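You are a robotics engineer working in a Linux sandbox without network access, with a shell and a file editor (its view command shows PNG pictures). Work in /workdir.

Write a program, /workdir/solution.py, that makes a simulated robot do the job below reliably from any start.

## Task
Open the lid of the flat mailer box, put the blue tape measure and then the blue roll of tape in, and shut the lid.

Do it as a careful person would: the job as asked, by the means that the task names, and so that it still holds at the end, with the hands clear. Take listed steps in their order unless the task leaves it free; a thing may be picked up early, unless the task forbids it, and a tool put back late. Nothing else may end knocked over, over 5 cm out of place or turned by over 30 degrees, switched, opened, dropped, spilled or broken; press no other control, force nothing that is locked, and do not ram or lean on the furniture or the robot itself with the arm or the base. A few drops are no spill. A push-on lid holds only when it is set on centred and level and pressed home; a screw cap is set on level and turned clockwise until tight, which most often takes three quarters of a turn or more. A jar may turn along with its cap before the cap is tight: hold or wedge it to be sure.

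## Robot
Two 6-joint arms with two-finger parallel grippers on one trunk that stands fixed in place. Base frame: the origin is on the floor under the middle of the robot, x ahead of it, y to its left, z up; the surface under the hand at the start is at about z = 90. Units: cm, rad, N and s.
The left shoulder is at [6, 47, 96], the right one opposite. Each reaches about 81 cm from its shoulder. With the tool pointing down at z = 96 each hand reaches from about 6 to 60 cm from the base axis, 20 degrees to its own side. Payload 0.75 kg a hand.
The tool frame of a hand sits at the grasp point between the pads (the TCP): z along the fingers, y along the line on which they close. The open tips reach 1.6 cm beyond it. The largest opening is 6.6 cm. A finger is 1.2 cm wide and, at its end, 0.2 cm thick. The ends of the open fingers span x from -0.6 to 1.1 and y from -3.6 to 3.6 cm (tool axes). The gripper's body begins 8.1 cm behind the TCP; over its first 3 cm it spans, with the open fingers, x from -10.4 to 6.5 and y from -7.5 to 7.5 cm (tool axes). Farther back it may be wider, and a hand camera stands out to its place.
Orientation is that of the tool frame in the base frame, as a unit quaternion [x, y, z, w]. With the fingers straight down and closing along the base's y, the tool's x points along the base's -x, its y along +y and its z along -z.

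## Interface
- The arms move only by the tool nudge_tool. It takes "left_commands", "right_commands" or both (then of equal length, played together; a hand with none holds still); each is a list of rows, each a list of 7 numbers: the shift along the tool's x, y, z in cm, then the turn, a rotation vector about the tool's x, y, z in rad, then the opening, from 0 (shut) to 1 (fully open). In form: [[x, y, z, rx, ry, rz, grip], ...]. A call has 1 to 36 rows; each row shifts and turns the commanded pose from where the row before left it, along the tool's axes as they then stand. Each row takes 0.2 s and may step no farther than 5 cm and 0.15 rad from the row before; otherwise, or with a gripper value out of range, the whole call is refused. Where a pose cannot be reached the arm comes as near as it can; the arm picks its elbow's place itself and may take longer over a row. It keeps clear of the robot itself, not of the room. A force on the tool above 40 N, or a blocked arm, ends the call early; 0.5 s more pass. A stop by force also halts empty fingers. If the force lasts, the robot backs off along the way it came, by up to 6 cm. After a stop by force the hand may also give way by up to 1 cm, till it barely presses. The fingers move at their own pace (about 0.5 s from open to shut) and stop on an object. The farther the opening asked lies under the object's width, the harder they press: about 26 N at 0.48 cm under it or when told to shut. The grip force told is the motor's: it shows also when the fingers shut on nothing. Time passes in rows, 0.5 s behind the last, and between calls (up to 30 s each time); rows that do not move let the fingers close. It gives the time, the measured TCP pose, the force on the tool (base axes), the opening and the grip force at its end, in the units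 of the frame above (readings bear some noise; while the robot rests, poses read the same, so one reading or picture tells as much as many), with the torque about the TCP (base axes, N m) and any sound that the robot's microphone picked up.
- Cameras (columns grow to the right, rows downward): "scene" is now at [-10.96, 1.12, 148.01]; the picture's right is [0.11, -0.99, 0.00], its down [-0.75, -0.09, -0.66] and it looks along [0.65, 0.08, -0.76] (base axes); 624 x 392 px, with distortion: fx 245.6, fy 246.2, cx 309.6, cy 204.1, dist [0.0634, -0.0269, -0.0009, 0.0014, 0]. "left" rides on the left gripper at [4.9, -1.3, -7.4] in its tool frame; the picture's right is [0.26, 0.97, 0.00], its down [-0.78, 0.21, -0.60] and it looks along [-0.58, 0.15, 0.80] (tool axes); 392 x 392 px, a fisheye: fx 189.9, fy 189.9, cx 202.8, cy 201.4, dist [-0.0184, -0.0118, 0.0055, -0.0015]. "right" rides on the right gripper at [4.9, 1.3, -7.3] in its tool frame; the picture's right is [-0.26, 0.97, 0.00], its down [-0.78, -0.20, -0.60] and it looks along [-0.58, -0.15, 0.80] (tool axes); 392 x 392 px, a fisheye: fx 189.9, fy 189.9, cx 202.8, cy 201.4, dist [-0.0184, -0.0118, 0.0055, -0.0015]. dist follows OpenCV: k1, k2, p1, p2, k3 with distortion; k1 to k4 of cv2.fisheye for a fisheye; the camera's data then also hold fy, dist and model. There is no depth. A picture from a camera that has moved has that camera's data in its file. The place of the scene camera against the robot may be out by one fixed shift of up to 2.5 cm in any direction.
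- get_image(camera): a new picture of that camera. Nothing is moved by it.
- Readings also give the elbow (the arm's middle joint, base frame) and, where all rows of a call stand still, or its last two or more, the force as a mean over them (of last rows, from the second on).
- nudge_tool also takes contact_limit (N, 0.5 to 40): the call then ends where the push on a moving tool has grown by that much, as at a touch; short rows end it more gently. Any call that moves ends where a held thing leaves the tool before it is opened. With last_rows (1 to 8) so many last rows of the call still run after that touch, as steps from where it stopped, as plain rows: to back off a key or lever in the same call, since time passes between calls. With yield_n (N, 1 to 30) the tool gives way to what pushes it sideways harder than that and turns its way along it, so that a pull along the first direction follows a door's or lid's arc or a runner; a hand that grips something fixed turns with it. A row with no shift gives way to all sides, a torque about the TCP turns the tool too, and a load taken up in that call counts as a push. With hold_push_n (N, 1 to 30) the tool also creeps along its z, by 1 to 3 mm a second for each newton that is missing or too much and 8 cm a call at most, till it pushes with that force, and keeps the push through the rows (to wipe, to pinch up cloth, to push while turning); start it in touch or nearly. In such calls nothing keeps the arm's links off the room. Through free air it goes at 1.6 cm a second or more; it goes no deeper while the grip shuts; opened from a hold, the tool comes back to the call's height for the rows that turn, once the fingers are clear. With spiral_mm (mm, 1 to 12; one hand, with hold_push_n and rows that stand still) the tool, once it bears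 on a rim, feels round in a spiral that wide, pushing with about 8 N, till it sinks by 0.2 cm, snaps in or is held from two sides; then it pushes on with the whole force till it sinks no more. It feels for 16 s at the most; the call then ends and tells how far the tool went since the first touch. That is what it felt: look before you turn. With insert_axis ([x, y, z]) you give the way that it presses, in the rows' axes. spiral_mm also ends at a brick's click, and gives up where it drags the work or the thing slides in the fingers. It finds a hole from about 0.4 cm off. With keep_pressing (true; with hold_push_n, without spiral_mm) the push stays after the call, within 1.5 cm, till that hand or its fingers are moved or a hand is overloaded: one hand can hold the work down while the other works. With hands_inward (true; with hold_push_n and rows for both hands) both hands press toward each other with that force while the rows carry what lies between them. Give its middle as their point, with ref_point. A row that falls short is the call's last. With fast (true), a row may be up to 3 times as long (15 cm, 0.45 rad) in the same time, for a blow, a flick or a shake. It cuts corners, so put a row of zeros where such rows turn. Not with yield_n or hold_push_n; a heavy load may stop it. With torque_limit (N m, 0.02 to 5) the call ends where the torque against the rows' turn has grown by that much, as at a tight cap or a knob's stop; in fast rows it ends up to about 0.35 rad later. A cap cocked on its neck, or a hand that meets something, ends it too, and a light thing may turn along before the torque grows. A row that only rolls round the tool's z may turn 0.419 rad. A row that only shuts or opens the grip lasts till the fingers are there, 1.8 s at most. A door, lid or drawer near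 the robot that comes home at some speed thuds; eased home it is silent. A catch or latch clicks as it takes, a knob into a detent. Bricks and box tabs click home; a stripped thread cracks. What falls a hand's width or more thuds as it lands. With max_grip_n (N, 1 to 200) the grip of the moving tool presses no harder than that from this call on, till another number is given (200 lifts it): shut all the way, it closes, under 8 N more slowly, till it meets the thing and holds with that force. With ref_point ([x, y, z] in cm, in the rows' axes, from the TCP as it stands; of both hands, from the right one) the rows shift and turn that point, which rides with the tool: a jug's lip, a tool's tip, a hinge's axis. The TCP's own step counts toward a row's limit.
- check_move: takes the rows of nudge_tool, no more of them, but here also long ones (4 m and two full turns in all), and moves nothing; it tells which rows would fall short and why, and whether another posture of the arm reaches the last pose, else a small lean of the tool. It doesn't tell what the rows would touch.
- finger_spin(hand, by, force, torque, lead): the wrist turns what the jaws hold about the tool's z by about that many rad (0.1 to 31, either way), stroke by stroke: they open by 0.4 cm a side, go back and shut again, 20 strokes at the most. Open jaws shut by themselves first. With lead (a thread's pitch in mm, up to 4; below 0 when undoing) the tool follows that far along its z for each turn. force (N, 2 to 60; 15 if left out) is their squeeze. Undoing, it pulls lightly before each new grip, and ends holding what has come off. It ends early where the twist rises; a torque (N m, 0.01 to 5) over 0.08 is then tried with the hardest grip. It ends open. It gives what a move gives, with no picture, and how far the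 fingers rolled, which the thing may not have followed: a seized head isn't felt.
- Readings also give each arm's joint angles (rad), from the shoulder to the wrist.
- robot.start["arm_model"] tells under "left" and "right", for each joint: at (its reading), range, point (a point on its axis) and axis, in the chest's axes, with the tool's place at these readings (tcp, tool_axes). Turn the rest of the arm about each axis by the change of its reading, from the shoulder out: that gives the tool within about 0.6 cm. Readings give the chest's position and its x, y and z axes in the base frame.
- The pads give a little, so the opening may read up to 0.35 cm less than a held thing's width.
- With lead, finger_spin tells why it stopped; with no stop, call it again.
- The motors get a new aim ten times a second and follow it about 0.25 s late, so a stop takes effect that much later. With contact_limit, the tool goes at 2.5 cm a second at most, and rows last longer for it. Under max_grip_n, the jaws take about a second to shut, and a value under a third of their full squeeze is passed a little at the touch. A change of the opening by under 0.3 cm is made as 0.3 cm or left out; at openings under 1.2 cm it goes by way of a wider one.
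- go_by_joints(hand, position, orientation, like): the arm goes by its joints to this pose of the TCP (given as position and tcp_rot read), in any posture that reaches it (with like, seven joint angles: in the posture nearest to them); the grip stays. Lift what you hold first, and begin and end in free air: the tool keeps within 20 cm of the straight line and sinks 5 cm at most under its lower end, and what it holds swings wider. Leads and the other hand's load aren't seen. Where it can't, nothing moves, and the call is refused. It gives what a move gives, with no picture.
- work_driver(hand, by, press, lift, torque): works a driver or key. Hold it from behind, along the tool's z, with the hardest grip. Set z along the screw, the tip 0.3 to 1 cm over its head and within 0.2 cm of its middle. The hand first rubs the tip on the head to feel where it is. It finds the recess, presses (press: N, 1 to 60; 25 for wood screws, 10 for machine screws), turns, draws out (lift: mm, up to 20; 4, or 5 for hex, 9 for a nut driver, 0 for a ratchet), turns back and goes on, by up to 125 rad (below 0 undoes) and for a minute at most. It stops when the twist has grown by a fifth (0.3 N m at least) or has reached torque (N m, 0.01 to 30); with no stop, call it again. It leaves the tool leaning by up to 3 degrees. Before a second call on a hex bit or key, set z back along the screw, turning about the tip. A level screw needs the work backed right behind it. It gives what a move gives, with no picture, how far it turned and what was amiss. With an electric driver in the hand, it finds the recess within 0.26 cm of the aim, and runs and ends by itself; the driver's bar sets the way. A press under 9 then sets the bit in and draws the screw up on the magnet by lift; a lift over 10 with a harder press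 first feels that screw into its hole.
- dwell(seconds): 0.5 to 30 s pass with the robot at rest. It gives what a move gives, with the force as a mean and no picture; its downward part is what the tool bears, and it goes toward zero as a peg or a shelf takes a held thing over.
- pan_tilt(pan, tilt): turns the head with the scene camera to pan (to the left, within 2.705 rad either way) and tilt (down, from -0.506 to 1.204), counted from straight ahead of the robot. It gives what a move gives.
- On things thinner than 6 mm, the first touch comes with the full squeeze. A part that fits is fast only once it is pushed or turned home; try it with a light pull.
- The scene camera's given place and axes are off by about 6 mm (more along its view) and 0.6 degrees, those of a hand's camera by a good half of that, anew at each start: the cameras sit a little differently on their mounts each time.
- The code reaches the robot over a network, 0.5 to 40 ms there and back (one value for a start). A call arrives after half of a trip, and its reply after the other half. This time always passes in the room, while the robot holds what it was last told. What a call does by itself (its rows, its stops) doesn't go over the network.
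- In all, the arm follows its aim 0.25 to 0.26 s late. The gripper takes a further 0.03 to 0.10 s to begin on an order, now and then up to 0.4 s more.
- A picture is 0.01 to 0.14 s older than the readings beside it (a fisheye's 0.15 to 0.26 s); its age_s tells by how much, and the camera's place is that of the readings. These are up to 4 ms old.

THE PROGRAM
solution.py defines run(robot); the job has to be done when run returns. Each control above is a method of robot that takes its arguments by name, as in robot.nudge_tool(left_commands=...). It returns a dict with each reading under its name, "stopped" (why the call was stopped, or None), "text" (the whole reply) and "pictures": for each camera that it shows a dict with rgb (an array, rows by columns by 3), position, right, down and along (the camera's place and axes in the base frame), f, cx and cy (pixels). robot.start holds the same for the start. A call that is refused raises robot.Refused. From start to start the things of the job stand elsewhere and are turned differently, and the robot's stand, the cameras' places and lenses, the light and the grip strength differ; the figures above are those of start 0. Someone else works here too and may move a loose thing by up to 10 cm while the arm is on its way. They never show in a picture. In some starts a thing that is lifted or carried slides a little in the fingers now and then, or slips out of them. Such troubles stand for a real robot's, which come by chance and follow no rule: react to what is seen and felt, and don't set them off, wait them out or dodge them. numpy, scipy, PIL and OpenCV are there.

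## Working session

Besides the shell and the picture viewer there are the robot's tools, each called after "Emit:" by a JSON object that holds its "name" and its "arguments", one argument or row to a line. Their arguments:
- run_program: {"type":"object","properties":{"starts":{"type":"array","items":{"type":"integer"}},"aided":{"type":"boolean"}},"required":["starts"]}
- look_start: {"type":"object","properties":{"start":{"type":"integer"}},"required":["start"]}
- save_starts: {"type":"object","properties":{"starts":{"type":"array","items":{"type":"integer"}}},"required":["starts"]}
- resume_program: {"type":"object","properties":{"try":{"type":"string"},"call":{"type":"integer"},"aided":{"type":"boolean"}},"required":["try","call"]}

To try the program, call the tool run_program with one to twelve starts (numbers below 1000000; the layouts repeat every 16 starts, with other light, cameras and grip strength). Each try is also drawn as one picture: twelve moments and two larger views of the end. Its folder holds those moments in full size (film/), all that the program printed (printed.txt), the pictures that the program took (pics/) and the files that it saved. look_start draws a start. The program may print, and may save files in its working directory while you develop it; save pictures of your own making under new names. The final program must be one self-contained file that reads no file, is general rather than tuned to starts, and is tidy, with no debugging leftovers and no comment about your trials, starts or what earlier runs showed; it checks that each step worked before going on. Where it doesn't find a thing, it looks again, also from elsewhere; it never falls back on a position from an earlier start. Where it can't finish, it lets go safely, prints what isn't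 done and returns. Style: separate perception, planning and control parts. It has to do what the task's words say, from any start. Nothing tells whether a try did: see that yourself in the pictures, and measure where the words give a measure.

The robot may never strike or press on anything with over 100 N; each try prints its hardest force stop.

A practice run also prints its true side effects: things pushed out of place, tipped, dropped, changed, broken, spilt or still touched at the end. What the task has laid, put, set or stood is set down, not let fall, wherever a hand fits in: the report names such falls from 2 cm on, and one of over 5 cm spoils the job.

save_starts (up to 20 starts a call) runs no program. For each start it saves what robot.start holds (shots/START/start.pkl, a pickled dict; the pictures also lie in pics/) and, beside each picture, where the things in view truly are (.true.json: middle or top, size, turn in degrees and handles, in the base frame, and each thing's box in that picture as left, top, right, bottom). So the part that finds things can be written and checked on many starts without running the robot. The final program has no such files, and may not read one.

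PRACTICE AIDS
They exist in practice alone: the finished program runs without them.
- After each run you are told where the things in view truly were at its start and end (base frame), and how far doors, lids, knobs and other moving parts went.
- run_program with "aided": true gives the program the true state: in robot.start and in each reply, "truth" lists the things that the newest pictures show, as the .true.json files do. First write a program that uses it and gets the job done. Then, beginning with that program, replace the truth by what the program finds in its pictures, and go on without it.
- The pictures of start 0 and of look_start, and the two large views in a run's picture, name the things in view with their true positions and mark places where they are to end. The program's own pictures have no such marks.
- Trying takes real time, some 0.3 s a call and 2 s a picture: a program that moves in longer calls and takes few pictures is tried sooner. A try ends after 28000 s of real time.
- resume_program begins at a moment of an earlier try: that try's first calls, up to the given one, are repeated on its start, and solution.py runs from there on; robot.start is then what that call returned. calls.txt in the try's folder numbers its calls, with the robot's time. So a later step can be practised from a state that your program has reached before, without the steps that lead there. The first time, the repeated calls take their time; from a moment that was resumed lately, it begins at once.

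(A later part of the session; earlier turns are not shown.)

Emit:
{"name": "run_program", "arguments": {
  "starts": [223,229,225,226],
  "aided": true
}}

```text
start 223: the program ran to its end; ended at 275 s after 113 calls; force stops 0; side effects: none; picture: runs/026_start223/film.png
truly, at the start (base frame, cm): white-lined mailer box lid middle [47.4, -15.6, 99.0], turned to -0.0 degrees (shut 0.0, open 150.0); tape measure middle [32.2, 25.4, 93.3], turned 56.0 degrees; white-lined mailer box middle [47.4, -15.6, 94.4], turned 84.0 degrees; insulating tape roll middle [50.3, 21.1, 90.9], turned 92.0 degrees; cable reel fourth socket flap middle [61.8, 54.4, 106.4], turned to 0.0 degrees (shut 0.0, open 95.0); cable reel first socket flap middle [65.4, 50.3, 109.6], turned to 0.0 degrees (shut 0.0, open 95.0); cable reel third socket flap middle [63.8, 52.0, 100.9], turned to -0.0 degrees (shut 0.0, open 95.0); staple gun lever middle [59.8, 25.6, 103.2], turned to -0.0 degrees (shut 0.0, open 22.0); cable reel second socket flap middle [67.5, 48.0, 104.1], turned to -0.0 degrees (shut 0.0, open 95.0); order box long front flap middle [65.4, -30.0, 104.6], turned to 108.0 degrees (shut 0.0, open 190.0); staple gun middle [59.5, 23.6, 96.1], turned -99.0 degrees; cable reel drum middle [70.4, 56.3, 105.2], turned to 0.0 degrees (shut 0.0, open 360.0); tape gun middle [47.6, -79.9, 93.3], turned -86.0 degrees; tape gun tape roll middle [54.8, -73.8, 92.8], turned to 0.1 degrees (shut 0.0, open 360.0); white-lined mailer box end flap middle [38.2, 8.7, 94.6], turned to 43.0 degrees (shut 0.0, open 120.0)
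truly, at the end (base frame, cm): white-lined mailer box lid middle [49.7, -16.4, 99.0], turned to -0.0 degrees (shut 0.0, open 150.0); tape measure middle [48.4, -8.5, 93.7], turned 121.0 degrees; white-lined mailer box middle [49.7, -16.4, 94.4], turned 79.0 degrees; insulating tape roll middle [53.4, -2.3, 91.3], turned 32.0 degrees; tape gun middle [47.6, -79.9, 93.3], turned -86.0 degrees; cable reel fourth socket flap middle [61.8, 54.4, 106.4], turned to 0.0 degrees (shut 0.0, open 95.0); marker cap middle [47.8, -96.0, 91.0], turned -84.0 degrees; cable reel first socket flap middle [65.4, 50.3, 109.6], turned to 0.0 degrees (shut 0.0, open 95.0); cable reel third socket flap middle [63.8, 52.0, 100.9], turned to -0.0 degrees (shut 0.0, open 95.0); tape gun pressure roller middle [52.0, -85.3, 93.6], turned to -0.0 degrees (shut 0.0, open 360.0); staple gun lever middle [59.8, 25.6, 103.2], turned to -0.0 degrees (shut 0.0, open 22.0); cable reel second socket flap middle [67.5, 48.0, 104.1], turned to -0.0 degrees (shut 0.0, open 95.0); marker pen middle [53.2, -95.4, 90.8], turned -84.0 degrees; staple gun middle [59.5, 23.6, 96.1], turned -99.0 degrees; tape gun tape roll middle [54.8, -73.8, 92.8], turned to 0.1 degrees (shut 0.0, open 360.0); cable reel drum middle [70.4, 56.3, 105.2], turned to 0.0 degrees (shut 0.0, open 360.0)
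truly, parts that move: white-lined mailer box lid turns from 0 (shut) to 150 (open) degrees: -0 at the start, -0 to 150 on the way, -0 at the end; cable reel fourth socket flap turns from 0 (shut) to 95 (open) degrees: 0 at the start, 0 to 0 on the way, 0 at the end; cable reel first socket flap turns from 0 (shut) to 95 (open) degrees: 0 at the start, 0 to 0 on the way, 0 at the end; cable reel third socket flap turns from 0 (shut) to 95 (open) degrees: -0 at the start, -0 to -0 on the way, -0 at the end; staple gun lever turns from 0 (shut) to 22 (open) degrees: -0 at the start, -0 to -0 on the way, -0 at the end; cable reel second socket flap turns from 0 (shut) to 95 (open) degrees: -0 at the start, -0 to -0 on the way, -0 at the end; order box long front flap turns from 0 (shut) to 190 (open) degrees: 108 at the start, 108 to 108 on the way, 108 at the end; cable reel drum turns from 0 (shut) to 360 (open) degrees: 0 at the start, 0 to 0 on the way, 0 at the end
Done: both things are in the box, and its lid is shut.

start 229: the program ran to its end; ended at 262 s after 116 calls; force stops 0; side effects: none; picture: runs/026_start229/film.png
truly, at the start (base frame, cm): white-lined mailer box lid middle [43.7, -9.6, 99.0], turned to -0.0 degrees (shut 0.0, open 150.0); tape measure middle [42.6, 19.8, 93.3], turned 93.0 degrees; white-lined mailer box middle [43.7, -9.6, 94.4], turned 97.0 degrees; insulating tape roll middle [50.4, 23.1, 90.9], turned -23.0 degrees; staple gun lever middle [59.8, 35.6, 103.2], turned to -0.0 degrees (shut 0.0, open 22.0); tape gun middle [47.6, -69.9, 93.3], turned -86.0 degrees; cable reel fourth socket flap middle [61.8, 64.4, 106.4], turned to 0.0 degrees (shut 0.0, open 95.0); tape gun tape roll middle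 [54.8, -63.8, 92.8], turned to 0.1 degrees (shut 0.0, open 360.0); staple gun middle [59.5, 33.6, 96.1], turned -99.0 degrees; cable reel first socket flap middle [65.4, 60.3, 109.6], turned to 0.0 degrees (shut 0.0, open 95.0); cable reel third socket flap middle [63.8, 62.0, 100.9], turned to -0.0 degrees (shut 0.0, open 95.0); cable reel second socket flap middle [67.5, 58.0, 104.1], turned to -0.0 degrees (shut 0.0, open 95.0); white-lined mailer box end flap middle [29.3, 12.1, 94.6], turned to 43.0 degrees (shut 0.0, open 120.0); tape gun pressure roller middle [52.0, -75.3, 93.6], turned to -0.0 degrees (shut 0.0, open 360.0); staple gun magazine slider middle [57.9, 23.4, 91.6], slid to 0.0 (shut 0.0, open 9.0); tape gun middle [68.8, -48.6, 93.3], turned -112.0 degrees
truly, at the end (base frame, cm): white-lined mailer box lid middle [45.9, -10.1, 99.0], turned to -0.0 degrees (shut 0.0, open 150.0); tape measure middle [40.0, 0.2, 93.7], turned -62.0 degrees; white-lined mailer box middle [45.9, -10.1, 94.4], turned 92.0 degrees; insulating tape roll middle [49.3, 2.4, 91.3], turned -60.0 degrees; staple gun lever middle [59.8, 35.6, 103.2], turned to -0.0 degrees (shut 0.0, open 22.0); marker cap middle [47.8, -86.0, 91.0], turned -84.0 degrees; sachet middle [47.8, -94.5, 90.8]; cable reel fourth socket flap middle [61.8, 64.4, 106.4], turned to 0.0 degrees (shut 0.0, open 95.0); staple gun middle [59.5, 33.6, 96.1], turned -99.0 degrees; cable reel first socket flap middle [65.4, 60.3, 109.6], turned to 0.0 degrees (shut 0.0, open 95.0); tape gun middle [47.6, -69.9, 93.3], turned -86.0 degrees; sachet middle [41.4, -111.4, 90.8]; cable reel third socket flap middle [63.8, 62.0, 100.9], turned to -0.0 degrees (shut 0.0, open 95.0); tape gun pressure roller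 middle [52.0, -75.3, 93.6], turned to -0.0 degrees (shut 0.0, open 360.0); white-lined mailer box end flap middle [33.5, 12.8, 94.6], turned to 43.0 degrees (shut 0.0, open 120.0); cable reel second socket flap middle [67.5, 58.0, 104.1], turned to -0.0 degrees (shut 0.0, open 95.0)
truly, parts that move: white-lined mailer box lid turns from 0 (shut) to 150 (open) degrees: -0 at the start, -0 to 150 on the way, -0 at the end; staple gun lever turns from 0 (shut) to 22 (open) degrees: -0 at the start, -0 to -0 on the way, -0 at the end; cable reel fourth socket flap turns from 0 (shut) to 95 (open) degrees: 0 at the start, 0 to 0 on the way, 0 at the end; tape gun tape roll turns from 0 (shut) to 360 (open) degrees: 0.1 at the start, 0.1 to 0.1 on the way, 0.1 at the end; cable reel first socket flap turns from 0 (shut) to 95 (open) degrees: 0 at the start, 0 to 0 on the way, 0 at the end; cable reel third socket flap turns from 0 (shut) to 95 (open) degrees: -0 at the start, -0 to -0 on the way, -0 at the end; cable reel second socket flap turns from 0 (shut) to 95 (open) degrees: -0 at the start, -0 to -0 on the way, -0 at the end; white-lined mailer box end flap turns from 0 (shut) to 120 (open) degrees: 43 at the start, 43 to 43 on the way, 43 at the end
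Done: both things are in the box, and its lid is shut.

start 225: the program ran to its end; ended at 273 s after 117 calls; force stops 0; side effects: none; picture: runs/026_start225/film.png
truly, at the start (base frame, cm): white-lined mailer box lid middle [42.8, -4.5, 99.0], turned to -0.0 degrees (shut 0.0, open 150.0); tape measure middle [33.9, 31.7, 93.3], turned 115.0 degrees; white-lined mailer box middle [42.8, -4.5, 94.4], turned 87.0 degrees; insulating tape roll middle [43.9, 31.7, 90.9], turned -40.0 degrees; staple gun lever middle [54.8, 35.6, 103.2], turned to -0.0 degrees (shut 0.0, open 22.0); cable reel fourth socket flap middle [56.8, 64.4, 106.4], turned to 0.0 degrees (shut 0.0, open 95.0); cable reel first socket flap middle [60.4, 60.3, 109.6], turned to 0.0 degrees (shut 0.0, open 95.0); tape gun middle [42.6, -69.9, 93.3], turned -86.0 degrees; staple gun middle [54.5, 33.6, 96.1], turned -99.0 degrees; tape gun tape roll middle [49.8, -63.8, 92.8], turned to 0.1 degrees (shut 0.0, open 360.0); white-lined mailer box end flap middle [32.4, 19.4, 94.6], turned to 43.0 degrees (shut 0.0, open 120.0); cable reel third socket flap middle [58.8, 62.0, 100.9], turned to -0.0 degrees (shut 0.0, open 95.0); cable reel second socket flap middle [62.5, 58.0, 104.1], turned to -0.0 degrees (shut 0.0, open 95.0); tape gun pressure roller middle [47.0, -75.3, 93.6], turned to -0.0 degrees (shut 0.0, open 360.0); tape gun middle [63.8, -48.6, 93.3], turned -112.0 degrees; staple gun magazine slider middle [52.9, 23.4, 91.6], slid to 0.0 (shut 0.0, open 9.0)
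truly, at the end (base frame, cm): white-lined mailer box lid middle [44.1, -4.7, 99.0], turned to -0.0 degrees (shut 0.0, open 150.0); tape measure middle [41.9, -1.9, 93.7], turned 121.0 degrees; white-lined mailer box middle [44.1, -4.7, 94.4], turned 84.0 degrees; insulating tape roll middle [52.0, 3.0, 91.3], turned -118.0 degrees; staple gun lever middle [54.8, 35.6, 103.2], turned to -0.0 degrees (shut 0.0, open 22.0); marker cap middle [42.8, -86.0, 91.0], turned -84.0 degrees; sachet middle [42.8, -94.5, 90.8]; cable reel fourth socket flap middle [56.8, 64.4, 106.4], turned to 0.0 degrees (shut 0.0, open 95.0); cable reel first socket flap middle [60.4, 60.3, 109.6], turned to 0.0 degrees (shut 0.0, open 95.0); staple gun middle [54.5, 33.6, 96.1], turned -99.0 degrees; tape gun middle [42.6, -69.9, 93.3], turned -86.0 degrees; white-lined mailer box end flap middle [34.9, 19.7, 94.6], turned to 43.0 degrees (shut 0.0, open 120.0); cable reel third socket flap middle [58.8, 62.0, 100.9], turned to -0.0 degrees (shut 0.0, open 95.0); tape gun pressure roller middle [47.0, -75.3, 93.6], turned to -0.0 degrees (shut 0.0, open 360.0); cable reel second socket flap middle [62.5, 58.0, 104.1], turned to -0.0 degrees (shut 0.0, open 95.0); sachet middle [36.4, -111.4, 90.8]
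truly, parts that move: white-lined mailer box lid turns from 0 (shut) to 150 (open) degrees: -0 at the start, -0 to 150 on the way, -0 at the end; staple gun lever turns from 0 (shut) to 22 (open) degrees: -0 at the start, -0 to -0 on the way, -0 at the end; cable reel fourth socket flap turns from 0 (shut) to 95 (open) degrees: 0 at the start, 0 to 0 on the way, 0 at the end; cable reel first socket flap turns from 0 (shut) to 95 (open) degrees: 0 at the start, 0 to 0 on the way, 0 at the end; tape gun tape roll turns from 0 (shut) to 360 (open) degrees: 0.1 at the start, 0.1 to 0.1 on the way, 0.1 at the end; white-lined mailer box end flap turns from 0 (shut) to 120 (open) degrees: 43 at the start, 43 to 43 on the way, 43 at the end; cable reel third socket flap turns from 0 (shut) to 95 (open) degrees: -0 at the start, -0 to -0 on the way, -0 at the end; cable reel second socket flap turns from 0 (shut) to 95 (open) degrees: -0 at the start, -0 to -0 on the way, -0 at the end
Done: both things are in the box, and its lid is shut.

start 226: the program ran to its end; ended at 256 s after 110 calls; force stops 0; side effects: none; picture: runs/026_start226/film.png
truly, at the start (base frame, cm): white-lined mailer box lid middle [41.1, -12.3, 99.0], turned to -0.0 degrees (shut 0.0, open 150.0); tape measure middle [45.4, 20.0, 93.3], turned -146.0 degrees; white-lined mailer box middle [41.1, -12.3, 94.4], turned 85.0 degrees; insulating tape roll middle [32.8, 19.5, 90.9], turned -123.0 degrees; cable reel fourth socket flap middle [61.8, 59.4, 106.4], turned to 0.0 degrees (shut 0.0, open 95.0); staple gun lever middle [59.8, 30.6, 103.2], turned to -0.0 degrees (shut 0.0, open 22.0); cable reel first socket flap middle [65.4, 55.3, 109.6], turned to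 0.0 degrees (shut 0.0, open 95.0); cable reel third socket flap middle [63.8, 57.0, 100.9], turned to -0.0 degrees (shut 0.0, open 95.0); tape gun middle [47.6, -74.9, 93.3], turned -86.0 degrees; cable reel second socket flap middle [67.5, 53.0, 104.1], turned to -0.0 degrees (shut 0.0, open 95.0); staple gun middle [59.5, 28.6, 96.1], turned -99.0 degrees; tape gun tape roll middle [54.8, -68.8, 92.8], turned to 0.1 degrees (shut 0.0, open 360.0); white-lined mailer box end flap middle [31.5, 11.9, 94.6], turned to 43.0 degrees (shut 0.0, open 120.0); order box long front flap middle [65.4, -25.0, 104.6], turned to 108.0 degrees (shut 0.0, open 190.0); cable reel drum middle [70.4, 61.3, 105.2], turned to 0.0 degrees (shut 0.0, open 360.0); tape gun middle [68.8, -53.6, 93.3], turned -112.0 degrees
truly, at the end (base frame, cm): white-lined mailer box lid middle [42.2, -13.1, 99.0], turned to -0.0 degrees (shut 0.0, open 150.0); tape measure middle [38.1, -3.7, 93.7], turned 103.0 degrees; white-lined mailer box middle [42.2, -13.1, 94.4], turned 82.0 degrees; insulating tape roll middle [46.5, 0.3, 91.3], turned -155.0 degrees; cable reel fourth socket flap middle [61.8, 59.4, 106.4], turned to 0.0 degrees (shut 0.0, open 95.0); marker cap middle [47.8, -91.0, 91.0], turned -84.0 degrees; tape gun middle [47.6, -74.9, 93.3], turned -86.0 degrees; staple gun lever middle [59.8, 30.6, 103.2], turned to -0.0 degrees (shut 0.0, open 22.0); cable reel first socket flap middle [65.4, 55.3, 109.6], turned to 0.0 degrees (shut 0.0, open 95.0); cable reel third socket flap middle [63.8, 57.0, 100.9], turned to -0.0 degrees (shut 0.0, open 95.0); tape gun pressure roller middle [52.0, -80.3, 93.6], turned to -0.0 degrees (shut 0.0, open 360.0); cable reel second socket flap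 middle [67.5, 53.0, 104.1], turned to -0.0 degrees (shut 0.0, open 95.0); staple gun middle [59.5, 28.6, 96.1], turned -99.0 degrees; marker pen middle [53.2, -90.4, 90.8], turned -84.0 degrees; white-lined mailer box end flap middle [34.0, 11.6, 94.6], turned to 43.0 degrees (shut 0.0, open 120.0); sachet middle [41.4, -116.4, 90.8]
truly, parts that move: white-lined mailer box lid turns from 0 (shut) to 150 (open) degrees: -0 at the start, -0 to 150 on the way, -0 at the end; cable reel fourth socket flap turns from 0 (shut) to 95 (open) degrees: 0 at the start, 0 to 0 on the way, 0 at the end; staple gun lever turns from 0 (shut) to 22 (open) degrees: -0 at the start, -0 to -0 on the way, -0 at the end; cable reel first socket flap turns from 0 (shut) to 95 (open) degrees: 0 at the start, 0 to 0 on the way, 0 at the end; cable reel third socket flap turns from 0 (shut) to 95 (open) degrees: -0 at the start, -0 to -0 on the way, -0 at the end; cable reel second socket flap turns from 0 (shut) to 95 (open) degrees: -0 at the start, -0 to -0 on the way, -0 at the end; tape gun tape roll turns from 0 (shut) to 360 (open) degrees: 0.1 at the start, 0.1 to 0.1 on the way, 0.1 at the end; white-lined mailer box end flap turns from 0 (shut) to 120 (open) degrees: 43 at the start, 43 to 43 on the way, 43 at the end
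Done: both things are in the box, and its lid is shut.
```

```bash
cd /workdir && cat build.sh && ls . src dev && wc -l src/* && cat src/a_head.py src/b_models.py
```

```text
#!/bin/bash
# usage: build.sh [dev]
cd /workdir; cat src/*.py > solution.py; [ "$1" = dev ] && cat dev/log.py >> solution.py; python -c "import ast;ast.parse(open('solution.py').read())" && wc -l solution.py
.:
build.sh
dev
pics
runs
shots
solution.py
src
src_v0
src_v1
src_v2
start0

dev:
a.txt
b.txt
base.py
bench.out
bench.pkl
cal.pkl
cam.py
clutter.pkl
crop.py
data.py
e1.py
e2.py
flap.py
grip_overlay.py
lib.py
log.py
m0.png
m1.png
mishap.py
mkbench.py
mkcache.py
mkcal.py
mkresume.sh
mont.py
off.pkl
plain_022.py
plan_test.py
rect.py
resume.py
shots.py
show.py
stub_job.py
sum.py
t5.py
t6.py
t_229.py
t_amb.py
t_bench.py
t_box.py
t_brown.py
t_brown2.py
t_cal.py
t_cal2.py
t_carry.py
t_clutter.py
t_ev.py
t_false.py
t_find.py
t_flap.py
t_fric.py
t_gun.py
t_hand.py
t_lift.py
t_look.py
t_near.py
t_one.py
t_plan.py
t_ring.py
t_scene.py
t_stap.py
t_start.py
t_sw2.py
t_sw3.py
t_swing.py
t_things.py
t_trk.py
t_trk2.py
t_zoom.py

src:
a_head.py
b_models.py
c_see.py
d_plan.py
e_control.py
f_job.py
  112 src/a_head.py
  210 src/b_models.py
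  349 src/c_see.py
  436 src/d_plan.py
  133 src/e_control.py
  347 src/f_job.py
 1587 total
"""Open the flat mailer box, put the tape measure and then the roll of tape in, and shut it.

The box has no wall at one end. A hand slides its open fingers round the lid's edge there, like a
fork, and swings the lid. If the other hand does the packing, the first one keeps the lid up;
otherwise it lays the lid right back and takes it up again afterwards.

Parts: geometry, models, perception, planning, control, the job.
Lengths are in cm, angles in rad; a pose is a 4 x 4 matrix, and most functions take stacks of them.
"""
import itertools
from dataclasses import dataclass, field, replace

import cv2
import numpy as np
from scipy import ndimage, optimize
from scipy.spatial.transform import Rotation

# ======================================================================================
# Geometry
# ======================================================================================

X, Y, Z = np.eye(3)
DEG = np.pi / 180


def shift(x=0.0, y=0.0, z=0.0):
    """Pose that only translates."""
    offset = np.stack(np.broadcast_arrays(x, y, z), -1)
    pose = np.tile(np.eye(4), offset.shape[:-1] + (1, 1))
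    pose[..., :3, 3] = offset
    return pose


def twist(vector):
    """Pose that only rotates, by a rotation vector."""
    vector = np.asarray(vector, float)
    pose = np.tile(np.eye(4), vector.shape[:-1] + (1, 1))
    matrices = Rotation.from_rotvec(vector.reshape(-1, 3)).as_matrix()
    pose[..., :3, :3] = matrices.reshape(vector.shape[:-1] + (3, 3))
    return pose


def turn(axis, angle):
    return twist(np.multiply.outer(angle, axis))


def rotation_vector(pose):
    return Rotation.from_matrix(pose[..., :3, :3]).as_rotvec()


def origin(pose):
    return pose[..., :3, 3]


def transform(pose, points):
    """Points (n, 3) given in the pose's frame, as (..., n, 3) in the outer frame."""
    return points @ np.swapaxes(pose[..., :3, :3], -1, -2) + pose[..., None, :3, 3]


def to_local(pose, points):
    return (points - origin(pose)) @ pose[:3, :3]


def length(vectors):
    return np.linalg.norm(vectors, axis=-1)


def unit(vectors):
    return vectors / np.maximum(length(vectors), 1e-9)[..., None]


def dot(a, b):
    return np.sum(a * b, -1)


def wrap(angle):
    return (angle + np.pi) % (2 * np.pi) - np.pi


def ramp(values, zero, one):
    """0 at zero, 1 at one, and no more or less beyond them."""
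    return np.clip((values - zero) / (one - zero), 0, 1)


def grid(*axes):
    """All combinations of the values, as one flat array for each axis."""
    return [a.ravel() for a in np.meshgrid(*axes, indexing="ij")]


DOWN = turn(Y, np.pi)


@dataclass
class Block:
    """A cuboid that spans low..high in the frame of its pose."""
    pose: np.ndarray
    low: tuple
    high: tuple

    def distance(self, points):
        local = to_local(self.pose, points)
        beyond = np.maximum(np.array(self.low) - local, local - np.array(self.high))
        return length(np.maximum(beyond, 0)) + np.minimum(beyond.max(-1), 0)

    def corners(self):
        return transform(self.pose, np.array(list(itertools.product(*zip(self.low, self.high)))))


class Trouble(Exception):
    """A step cannot be done."""


# ======================================================================================
# Models of the box, the things and the hand
# ======================================================================================

BENCH_Z, BENCH_FRONT, LEFT_HANDS_LIMIT = 90.0, 20.0, -30.0
HALF_DEPTH, HALF_LENGTH, WALL_HEIGHT, CARD = 14.5, 21.0, 8.8, 0.4
FLAP_LENGTH, FLAP_ANGLE = 7.0, 43 * DEG
LID_STOP = 150 * DEG

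# What a surface looks like. DARK is black or blue, a HOLE is anything but blue.
NOTHING, BROWN, WHITE, WOOD, DARK, BLUE, HOLE, BLACK_PART, BLUE_PART = range(9)


def cuboid(xs, ys, zs):
    return np.column_stack(grid(xs, ys, zs)).astype(float)


@dataclass
class Box:
    """The mailer box. Its x runs from the hinge to the front wall, its y to the open end."""
    x: float
    y: float
    heading: float
    lid: float = 0.0
    z: float = BENCH_Z

    def pose(self):
        return shift(self.x, self.y, self.z) @ turn(Z, self.heading)

    def lid_pose(self, angle):
        """The lid's frame: x from the hinge to the free edge, z out of its outer face."""
        return self.pose() @ shift(-HALF_DEPTH, 0, WALL_HEIGHT + CARD / 2) @ turn(Y, -angle)

    def lid_block(self, half_thickness=CARD / 2):
        return Block(self.lid_pose(self.lid), (0, -HALF_LENGTH, -half_thickness),
                     (2 * HALF_DEPTH, HALF_LENGTH, half_thickness))

    def flap_block(self):
        """The small flap at the open end, which stands out from the hinge wall."""
        crease = self.pose() @ shift(0.3 - HALF_DEPTH, HALF_LENGTH - 0.3) @ turn(Z, FLAP_ANGLE)
        return Block(crease, (0, -CARD / 2, 0.5), (FLAP_LENGTH, CARD / 2, WALL_HEIGHT))

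    def wall_blocks(self):
        """Hinge wall, front wall and the closed end."""
        d, l, h, pose = HALF_DEPTH, HALF_LENGTH, WALL_HEIGHT, self.pose()
        return [Block(pose, (-d, -l, 0), (CARD - d, l, h)), Block(pose, (d - CARD, -l, 0), (d, l, h)),
                Block(pose, (-d, -l, 0), (d, CARD - l, h))]

    def depth_inside(self, points):
        """How far points lie inside the outline of the box, seen from above."""
        local = np.abs(to_local(self.pose(), points))
        return np.minimum(HALF_DEPTH - local[..., 0], HALF_LENGTH - local[..., 1])

    def holds(self, thing):
        return self.depth_inside(thing.middle()) > 1.5

    def is_near(self, other):
        return (np.hypot(self.x - other.x, self.y - other.y) < 2.5 and abs(self.heading - other.heading) < 6 * DEG
                and abs(self.lid - other.lid) < 10 * DEG)

    def patches(self, eye):
        """Convex patches (points, look) as an eye above the box sees them, from back to front."""
        pose = self.pose()
        x, y, _ = to_local(pose, eye)
        walls = list(zip(self.wall_blocks(), (x < -HALF_DEPTH, x > HALF_DEPTH, y < -HALF_LENGTH), (WHITE, WHITE, BROWN)))
        floor = cuboid((-HALF_DEPTH, HALF_DEPTH), (-HALF_LENGTH, HALF_LENGTH), (CARD,))
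        return ([(transform(pose, floor), WHITE)]
                + [(wall.corners(), lining) for wall, from_outside, lining in walls if not from_outside]
                + [(self.flap_block().corners(), WHITE)]
                + [(wall.corners(), BROWN) for wall, from_outside, _ in walls if from_outside]
                + [(self.lid_block().corners(), BROWN)])


@dataclass(frozen=True, eq=False)
class Shape:
    """A thing in one way of resting: what it looks like, and how it is to be gripped."""
    name: str
    faces: tuple          # (points, look, normal) from back to front; with a normal, seen from that side only
    hull: np.ndarray
    yaws: np.ndarray      # the yaws at which it looks different
    least_blue: float     # square cm of blue that show from any side
    width: float          # between the fingers
    grip_yaws: tuple
    grip_shifts: tuple    # of the fingers from its middle
    grip_middle: float    # the y midway between the places that they press on
    tip_height: float     # of the fingertips over its foot
    run_in: float         # the fingers come down this far short of their place, and slide in from there
    openings: tuple

    @property
    def height(self):
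        return self.hull[:, 2].max()


def arc(radius, count, end=2 * np.pi):
    angles = np.linspace(0, end, count, endpoint=end < 2 * np.pi)
    return radius * np.column_stack([np.cos(angles), np.sin(angles)])


def prism(outline, *levels):
    return np.array([(x, y, z) for z in levels for x, y in outline])


def placed(faces, pose):
    return tuple((transform(pose, points), look, None if normal is None else pose[:3, :3] @ normal)
                 for points, look, normal in faces)


def roll_body(pose):
    """Faces and hull of the roll: a blue ring round a card core."""
    hull = prism(arc(2.75, 16), -0.95, 0.95)
    holes = [(prism(arc(1.9, 16), 0.95 * side), HOLE, side * Z) for side in (-1, 1)]
    return placed([(hull, BLUE_PART, None), *holes], pose), transform(pose, hull)


def measure_body(pose):
    """Faces and hull of the tape measure: a black D with blue side discs and, on either shoulder, a blue button."""
    outline = np.vstack([arc(3.5, 11, np.pi) - (0, 0.2), [(-3.5, -3.35), (3.5, -3.35)]])
    disc, label = (arc(radius, 12) + (0, 0.1) for radius in (2.8, 1.7))
    back, front = [(prism(disc, -1.7, 1.7), BLUE_PART, None)], []
    for side in (-1, 1):
        shoulder = shift(0, -0.2) @ turn(Z, side * 42 * DEG) @ turn(X, -np.pi / 2)
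        button = transform(shoulder, prism(arc(0.75, 8), 3.4, 3.95))
        back.append((button, BLUE_PART, None))
        front += [(button, BLUE_PART, shoulder[:3, 2]), (prism(disc, 1.4 * side, 1.7 * side), BLUE_PART, side * Z),
                  (prism(label, 1.7 * side), NOTHING, side * Z)]
    faces = back + [(prism(outline, -1.4, 1.4), BLACK_PART, None)] + front
    return placed(faces, pose), transform(pose, prism(outline, -1.65, 1.65))


EIGHTHS = np.arange(-4, 4) * np.pi / 8
ROLL = Shape("roll of tape", *roll_body(shift(z=0.95)), yaws=np.zeros(1), least_blue=2.0, width=5.5,
             grip_yaws=np.arange(24) * 15 * DEG, grip_shifts=(0.0,), grip_middle=0, tip_height=0.45, run_in=2.2, openings=(6.6,))
MEASURE = Shape("tape measure", *measure_body(shift(z=3.35) @ turn(X, np.pi / 2)), yaws=EIGHTHS, least_blue=0.4,
                width=3.25, grip_yaws=(0, np.pi), grip_shifts=(0, -1, 1), grip_middle=0, tip_height=3.1, run_in=0, openings=(6.6, 5.4))
MEASURE_LYING = Shape("tape measure", *measure_body(shift(z=1.65)), yaws=2 * EIGHTHS, least_blue=2.5,
                      width=6.0, grip_yaws=(0, np.pi), grip_shifts=(-2.6,), grip_middle=-0.45, tip_height=0.6, run_in=1.8, openings=(6.6,))
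SHAPES = (MEASURE, MEASURE_LYING, ROLL)


@dataclass
class Thing:
    shape: Shape
    x: float
    y: float
    yaw: float = 0.0
    z: float = BENCH_Z

    @classmethod
    def at(cls, shape, pose):
        return cls(shape, pose[0, 3], pose[1, 3], np.arctan2(pose[1, 0], pose[0, 0]), pose[2, 3])

    def pose(self):
        return shift(self.x, self.y, self.z) @ turn(Z, self.yaw)

    def middle(self):
        return np.array([self.x, self.y, self.z + self.shape.height / 2])

    def block(self):
        return Block(self.pose(), self.shape.hull.min(0), self.shape.hull.max(0))

    def is_near(self, other):
        return (self.shape is other.shape and np.hypot(self.x - other.x, self.y - other.y) < 1.6
                and abs(wrap(self.yaw - other.yaw)) < 15 * DEG)

    def patches(self, eye):
        return [(points, look) for points, look, normal in placed(self.shape.faces, self.pose())
                if normal is None or dot(normal, eye - points[0]) > 0]


FULL_OPENING, TIP_REACH, TIP_HALF_WIDTH, PAD_MIDDLE = 6.6, 1.6, 0.85, 0.25
FINGER_SECTIONS = ((1.25, 0.5, 0.35), (0.2, 0.75, 0.45), (-1.3, 1.0, 0.65), (-3.0, 1.25, 0.9),
                   (-5.0, 1.55, 1.2), (-7.0, 1.5, 1.3))
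BODY_BALLS = np.array([(x, y, -9.7, 1.8) for x in (-0.8, 1.1) for y in (-6, -3, 0, 3, 6)]
                      + [(5.2, y, -7.9, 1.4) for y in (-1.3, 1.3)]
                      + [(-8.7, 0, -11.3, 3.1), (-5, 0, -12, 2.2), (3.3, 0, -9, 1.6),
                         (0, 0, -13.5, 3.2), (0, 0, -17, 3.5)])


def finger_balls(opening):
    """Balls (x, y, z, radius) in the tool frame that cover both fingers."""
    return np.array([(PAD_MIDDLE + k * spread, side * (opening / 2 + radius), z, radius)
                     for z, spread, radius in FINGER_SECTIONS for k in (-1, 0, 1) for side in (-1, 1)])


def hand_balls(opening):
    return np.vstack([finger_balls(opening), BODY_BALLS])


def placed_balls(pose, balls):
    return np.column_stack([transform(pose, balls[:, :3]), balls[:, 3]])


@dataclass
class Fingertips:
    """The ends of both fingers, each with a rim of the brown lid that shows round it."""
    pose: np.ndarray
    opening: float

    def patches(self, eye):
        def section(side, z, half_width, thickness, rim=0.0):
            return cuboid((PAD_MIDDLE - half_width - rim, PAD_MIDDLE + half_width + rim),
                          (side * (self.opening / 2 - rim), side * (self.opening / 2 + thickness + rim)), (z,))

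        rims = [(np.vstack([section(side, TIP_REACH + 1.5, 0.3, 0.15, 0.6), section(side, -0.3, 0.9, 0.7, 0.6)]), BROWN)
                for side in (-1, 1)]
        tips = [(np.vstack([section(side, TIP_REACH, 0.3, 0.15), section(side, -2.5, 1.6, 1.4)]), DARK) for side in (-1, 1)]
        return [(transform(self.pose, points), look) for points, look in rims + tips]
```

```bash
cd /workdir && cat src/c_see.py
```

```text
# ======================================================================================
# Perception
# ======================================================================================

def colour_axes(rgb):
    """Tint (green to purple), coolness and brightness of each pixel, on a log scale."""
    red, green, blue = np.moveaxis(np.log(cv2.GaussianBlur(rgb.astype(np.float32), (0, 0), 0.5) + 4), -1, 0)
    return np.stack([red + 0.5 * blue - 1.5 * green, blue - red, red], -1)


def wood_colour(rgb):
    """The colour of the bench as this camera shows it: of what is warm and light, the part less red than card."""
    colours = colour_axes(cv2.blur(rgb, (3, 3)))
    tint, cool, light = np.moveaxis(colours, -1, 0)
    wood = (cool < -0.45) & (cool > -1.3) & (rgb[..., 0] < 246)
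    if wood.sum() < 1500:
        return np.array([0.04, -0.7, np.percentile(light, 85)])
    wood &= light >= np.percentile(light[wood], 65)
    return np.median(colours[wood & (tint < np.percentile(tint[wood], 15) + 0.08)], 0)


def classify(rgb, wood, close):
    """How well each pixel suits each look; below 0 it does not. Colours are judged against that of the wood.

    From close by, blue stands apart from black; from afar they run together.
    """
    tint, cool, light = np.moveaxis(colour_axes(rgb) - wood, -1, 0)
    light = np.exp(light)
    is_blue = ramp(cool, 0.7, 1.15) * ramp(tint, -0.1, -0.02) * ramp(light, 0.05, 0.09)
    is_dark = np.maximum(np.minimum(ramp(cool, 0.05, 0.4), ramp(light, 0.85, 0.4)), ramp(light, 0.3, 0.2))
    is_white = ramp(cool, 0.25, 0.5) * ramp(light, 0.3, 0.5) * ramp(cool, 1.1, 0.9)
    is_brown = ramp(tint, 0.03, 0.085) * ramp(tint, 0.4, 0.3) * ramp(cool, 0.14, 0.02) * ramp(light, 0.22, 0.37)
    is_wood = ramp(cool, 0.38, 0.28) * ramp(np.abs(tint), 0.3, 0.2) * ramp(light, 0.3, 0.45)
    looks = {BROWN: is_brown, WHITE: is_white, WOOD: is_wood, DARK: is_dark, BLUE: is_blue, HOLE: 1 - is_blue,
             BLACK_PART: is_dark - 1.5 * is_blue if close else is_dark,
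             BLUE_PART: 0.5 * is_dark + 2 * is_blue - 0.1 if close else is_dark + is_blue - 0.3}
    return np.array([2 * looks[look] - 1 if look else 0 * light for look in range(len(looks) + 1)], np.float32)


class View:
    """A picture with its camera, and the evidence in it for each look."""

    def __init__(self, picture, wood, offset=(0, 0, 0)):
        self.lens = picture
        self.eye = np.array(picture["position"]) + offset
        self.axes = np.column_stack([picture["right"], picture["down"], picture["along"]])
        self.on_hand = picture["model"] == "fisheye"
        self.evidence = classify(picture["rgb"], wood, close=self.on_hand)
        self.clear = np.ones(self.evidence.shape[1:], np.uint8)
        if self.on_hand:
            rows, columns = np.indices(self.clear.shape)
            self.clear[np.hypot(columns - picture["cx"], rows - picture["cy"]) > 0.49 * len(rows)] = 0

    def project(self, points):
        local = (points - self.eye) @ self.axes
        k = self.lens["dist"]
        if self.on_hand:
            off_axis = np.maximum(length(local[..., :2]), 1e-9)
            angle = np.arctan2(off_axis, local[..., 2])
            square = np.minimum(angle, 1.4) ** 2
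            bent = angle * (1 + square * (k[0] + square * (k[1] + square * (k[2] + square * k[3]))))
            flat = local[..., :2] * (bent / off_axis)[..., None]
        else:
            flat = local[..., :2] / np.maximum(local[..., 2:], 1e-3)
            square = np.minimum(dot(flat, flat), 2.5)[..., None]
            flat = flat * (1 + square * (k[0] + square * k[1]))
        return flat * (self.lens["f"], self.lens["fy"]) + (self.lens["cx"], self.lens["cy"])

    def scale(self, points):
        """Pixels to a cm at these points."""
        return self.lens["f"] / length(points - self.eye)

    def hide(self, balls):
        """Leaves out the pixels behind balls (x, y, z, radius)."""
        for pixel, radius in zip(self.project(balls[:, :3]), balls[:, 3] * self.scale(balls[:, :3])):
            cv2.circle(self.clear, tuple(np.clip(pixel, -9999, 9999).astype(int).tolist()), int(1.15 * radius) + 2, 0, -1)

    def paint(self, canvas, patches, corner=0, zoom=1.0):
        for points, look in patches:
            pixels = np.clip((self.project(points) - corner) * zoom, -9999, 9999)
            cv2.fillConvexPoly(canvas, cv2.convexHull(np.round(16 * pixels).astype(np.int32)), int(look), shift=4)
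        return canvas

    def outline(self, solids, margin):
        """Mask of the pixels within margin (pixels) of these solids."""
        canvas = np.zeros_like(self.clear)
        for solid in solids:
            self.paint(canvas, [(points, 1) for points, _ in solid.patches(self.eye)])
        return ndimage.binary_dilation(canvas, iterations=margin)

    def cover(self, solids, margin=1):
        """Leaves out the pixels of these solids."""
        self.clear[self.outline(solids, margin)] = 0

    def sample(self, image, points):
        """The image's values where the points show; 0 outside of it."""
        pixels = self.project(points)
        return ndimage.map_coordinates(image.astype(np.float32), [pixels[..., 1], pixels[..., 0]], order=1)


class Window:
    """The part of a view round a point, in which drawn models are compared with the evidence."""

    def __init__(self, view, middle, radius, size, edge_width):
        self.view = view
        scale = 1.2 * view.scale(middle)
        self.corner = view.project(middle) - radius * scale
        self.zoom = size / (2 * radius * scale)
        warp = np.column_stack([np.eye(2), -self.corner]) * self.zoom
        self.clear = cv2.warpAffine(view.clear.astype(np.float32), warp, (size, size))
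        self.evidence = np.array([cv2.warpAffine(layer, warp, (size, size)) for layer in view.evidence]) * self.clear

        def blurred(image):
            return cv2.GaussianBlur(image, (0, 0), edge_width * scale * self.zoom)

        surround = np.array([blurred(layer) for layer in self.evidence]) / (blurred(self.clear) + 0.02)
        self.contrast = self.evidence - 0.8 * surround * self.clear
        self.index = np.arange(size * size)
        self.pixel_area = (1.2 / (scale * self.zoom)) ** 2

    def draw(self, solid):
        canvas = np.zeros(self.clear.shape, np.uint8)
        return self.view.paint(canvas, solid.patches(self.view.eye), self.corner, self.zoom).ravel()

    def score(self, solid):
        """How well the solid's patches stand out from what is round them, in square cm."""
        return self.pixel_area * self.contrast.reshape(-1, len(self.index))[self.draw(solid), self.index].sum()

    def agreement(self, solid):
        """The mean evidence on the solid's patches, and the part of them that is in sight."""
        looks = self.draw(solid)
        in_sight = self.clear.ravel()[looks > 0].sum()
        total = self.evidence.reshape(-1, len(self.index))[looks, self.index].sum()
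        return total / (in_sight + 1), in_sight / (np.count_nonzero(looks) + 1)


def climb(score, steps, evaluations=200):
    """The change, made of up to five times each row of steps, that gives the highest score."""
    def loss(counts):
        return -score(counts @ steps) if np.abs(counts).max() <= 5 else 1e9

    steps, best = np.asarray(steps, float), np.zeros(len(steps))
    for size in (1.0, -0.4):
        simplex = np.vstack([best, best + size * np.eye(len(steps))])
        best = optimize.minimize(loss, best, method="Nelder-Mead", options=dict(
            initial_simplex=simplex, xatol=0.02, fatol=np.inf, maxfev=evaluations // 2)).x
    return best @ steps


def peaks(values, spacing, least, count):
    """Flat indices of the highest local maxima."""
    found = np.flatnonzero((values == ndimage.maximum_filter(values, spacing)) & (values > least))
    return found[np.argsort(-values.ravel()[found])][:count]


def bench_cells(height):
    """Points at this height over the work area, one to a cm, as rows of equal x."""
    return np.stack(np.meshgrid(np.arange(10.0, 81), np.arange(-75.0, 76), BENCH_Z + height, indexing="ij"), -1)


# ---- the box ----

def box_window(view, box, size=300):
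    return Window(view, origin(box.pose()) + 10 * Z, 46, size, 2.5)


def refine_box(window, box, free_height=False):
    """Fits the box's place, and its height or else the lid's angle."""
    steps = [(1, 0, 0, 0, 0), (0, 1, 0, 0, 0), (0, 0, 0, 2 * DEG, 0)]
    steps.append((*1.5 * unit(origin(box.pose()) - window.view.eye), 0, 0) if free_height else (0, 0, 0, 0, 3 * DEG))

    def changed(change):
        x, y, z, heading, lid = change + (box.x, box.y, box.z, box.heading, box.lid)
        return Box(x, y, heading, np.clip(lid, 0, LID_STOP), z)

    return changed(climb(lambda change: window.score(changed(change)), steps))


def best_box_nearby(window, box, offsets, headings):
    return max((replace(box, x=box.x + dx, y=box.y + dy, heading=box.heading + change)
                for dx, dy, change in zip(*grid(offsets, offsets, headings))), key=window.score)


def find_shut_box(view):
    """The shut box, or None. Its height is fitted too, as that tells how far off the camera's place is."""
    cells = bench_cells(WALL_HEIGHT / 2)[:, :, 0]
    brown = ndimage.uniform_filter(view.sample(view.evidence[BROWN] * view.clear, cells), (35, 45))
    found = []
    for x, y, _ in cells.reshape(-1, 3)[peaks(brown, 15, 0.1, 2)]:
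        guess = Box(x - 3, y, 0)
        guess = best_box_nearby(box_window(view, guess, 110), guess, np.arange(-9, 10, 3), np.arange(-30, 31, 7.5) * DEG)
        window = box_window(view, guess)
        guess = refine_box(window, guess, free_height=True)
        box = max((refine_box(window, replace(guess, heading=guess.heading + half_turn), free_height=True)
                   for half_turn in (0, np.pi)), key=window.score)
        if window.agreement(box)[0] > 0.5 and abs(box.z - BENCH_Z) < 5:
            found.append((window.score(box), box))
    return max(found, key=lambda entry: entry[0])[1] if found else None


def track_box(view, box):
    """The box and its lid as they are now, or None. It may have been pushed or moved."""
    coarse, fine = box_window(view, box, 110), box_window(view, box)

    def with_best_lid(guess):
        return max((replace(guess, lid=angle) for angle in np.linspace(0, LID_STOP, 38)), key=coarse.score)

    moved = best_box_nearby(coarse, box, np.arange(-10, 11, 2.5), np.array([-15, 0, 15]) * DEG)
    box = max((refine_box(fine, with_best_lid(guess)) for guess in (box, moved)), key=fine.score)
    return box if fine.agreement(box)[0] > 0.25 else None


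def camera_error(view, tool, opening):
    """How far, in the level, the fingertips seem to lie from where they are; None if they do not show."""
    window = Window(view, origin(tool), 11, 180, 0.7)

    def tips(offset):
        return Fingertips(shift(*offset) @ tool, opening)

    offsets = np.column_stack(grid(np.arange(-5, 5, 0.4), np.arange(-5, 5, 0.4)))
    guess = max(offsets, key=lambda offset: window.agreement(tips(offset))[0])
    error = guess + climb(lambda change: window.score(tips(guess + change)), 0.2 * np.eye(2), 80)
    return np.append(error, 0) if window.agreement(tips(error))[0] > 0.35 else None


# ---- the things ----

@dataclass
class Sighting:
    thing: Thing
    score: float
    agreement: float
    in_sight: float
    blue_area: float
    dark_around: float

    def signs(self):
        """How many of two signs there are that the thing is there: its outline stands out, and its blue shows."""
        if self.agreement < 0.3 or self.in_sight < 0.4 or self.dark_around > 0.5:
            return 0
        return int(self.score > 9.5) + int(self.blue_area > self.thing.shape.least_blue * self.in_sight ** 2)

    def likely(self):
        return self.signs() > 0

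    def sure(self):
        return self.signs() > 1


def thing_window(view, thing, size=150, edge_width=0.8):
    """Its scale is taken at one height for all things, so that their scores can be compared."""
    sight = thing.middle() - view.eye
    return Window(view, view.eye + sight * (BENCH_Z + 2.5 - view.eye[2]) / sight[2], 9, size, edge_width)


def fit_thing(view, guess):
    """Fits a thing near the guess. From close by, its size tells its distance, too."""
    coarse, fine = thing_window(view, guess, 72, 1.2), thing_window(view, guess)
    steps = [(0.5, 0, 0, 0), (0, 0.5, 0, 0)]
    if len(guess.shape.yaws) > 1:
        steps.append((0, 0, 0, 10 * DEG))
    if view.on_hand:
        steps.append((*0.6 * unit(guess.middle() - view.eye), 0))

    def changed(thing, change):
        x, y, z, yaw = change + (thing.x, thing.y, thing.z, thing.yaw)
        return Thing(thing.shape, x, y, yaw, z)

    def score(thing):
        return fine.score(thing) - 3 * (thing.z - BENCH_Z) ** 2

    def refined(thing):
        return changed(thing, climb(lambda change: score(changed(thing, change)), steps, 50 * len(steps)))

    guesses = [max((replace(guess, x=guess.x + dx, y=guess.y + dy, yaw=yaw) for dx, dy in zip(*grid(range(-3, 4), range(-3, 4)))),
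                   key=coarse.score) for yaw in guess.yaw + guess.shape.yaws]
    return sighting_of(view, max(map(refined, sorted(guesses, key=score)[-3:]), key=score))


def sighting_of(view, thing):
    window = thing_window(view, thing)
    inside = ndimage.binary_fill_holes(window.draw(thing).reshape(window.clear.shape))
    around = ndimage.binary_dilation(inside, iterations=14) & ~ndimage.binary_dilation(inside, iterations=5)
    blue, dark = (window.evidence[[BLUE, DARK]] + window.clear) / 2
    return Sighting(thing, window.score(thing), *window.agreement(thing), window.pixel_area * blue[inside].sum(),
                    0 if view.on_hand else dark[around].sum() / (window.clear[around].sum() + 1))


def guesses_for(view, shape):
    """The thing at those places on the bench where a dark spot with some blue shows."""
    cells = bench_cells(0.7 * shape.height)[:, :, 0]
    seen = view.sample(view.clear, cells)
    blue, dark = (view.sample((view.evidence[look] + 1) / 2 * view.clear, cells) for look in (BLUE, DARK))
    core, surround = (ndimage.gaussian_filter(dark, width) / (ndimage.gaussian_filter(seen, width) + 0.01) for width in (2, 5))
    interest = ((core - 0.7 * surround) * np.sqrt(ndimage.gaussian_filter(blue, 2))
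                * (surround < 0.7) * (cells[..., 0] > BENCH_FRONT) * (cells[..., 1] > LEFT_HANDS_LIMIT))
    return [Thing(shape, x, y) for x, y, _ in cells.reshape(-1, 3)[peaks(interest, 5, 0.005, 3)]]


def find_things(view, names):
    """Sightings of the named things, by name, as far as they show. What is found is hidden in the view."""
    found = {}
    while len(found) < len(names):
        best = best_sure([fit_thing(view, guess) for shape in SHAPES if shape.name in names and shape.name not in found
                          for guess in guesses_for(view, shape)])
        if best is None:
            break
        best = best_sure([best, fit_thing(view, best.thing)])
        found[best.thing.shape.name] = best
        view.cover([best.thing])
    return found


def best_sure(sightings):
    return max(filter(Sighting.sure, sightings), key=lambda sighting: sighting.score, default=None)


# ---- everything else on the bench ----

CLUTTER_LEVELS, CLUTTER_MARGIN = np.arange(0.0, 22), 1.3


def clutter_heights(view, box, things):
    """How high, over each bench cell, something may stand: as far up as no bare wood shows behind it."""
    cells = bench_cells(CLUTTER_LEVELS)
    known = view.outline([box, *things], 4) | (view.clear == 0)
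    covered = ndimage.binary_opening((view.evidence[WOOD] < 0) & ~known, np.ones((2, 2)))
    on_other, on_known = view.sample(covered, cells) > 0.3, view.sample(known, cells) > 0.3
    behind_thing = view.sample(view.outline(things, 4), cells[:, :, 0]) > 0.3
    feet = ndimage.binary_dilation(on_other[:, :, 0], np.ones((1, 3)), iterations=6, mask=behind_thing)
    feet &= cells[:, :, 0, 0] > box.x - HALF_DEPTH / 2
    open_run = ndimage.minimum_filter1d(~(on_other | on_known), 6, axis=2, origin=-3, mode="nearest")
    solid = on_other & (np.cumsum(open_run, axis=2) == 0)
    return feet * np.max(solid * (CLUTTER_LEVELS + 1), axis=2)


class Clutter:
    """Distances from columns that stand on the bench cells."""

    def __init__(self, heights):
        self.corner = bench_cells(0.0)[0, 0, 0]
        free = np.arange(45) >= heights[..., None]
        free[-1, :, 0] = False
        self.field = ndimage.distance_transform_edt(free) - CLUTTER_MARGIN

    def distance(self, points):
        return ndimage.map_coordinates(self.field, np.moveaxis(points - self.corner, -1, 0), order=1, mode="nearest")
```

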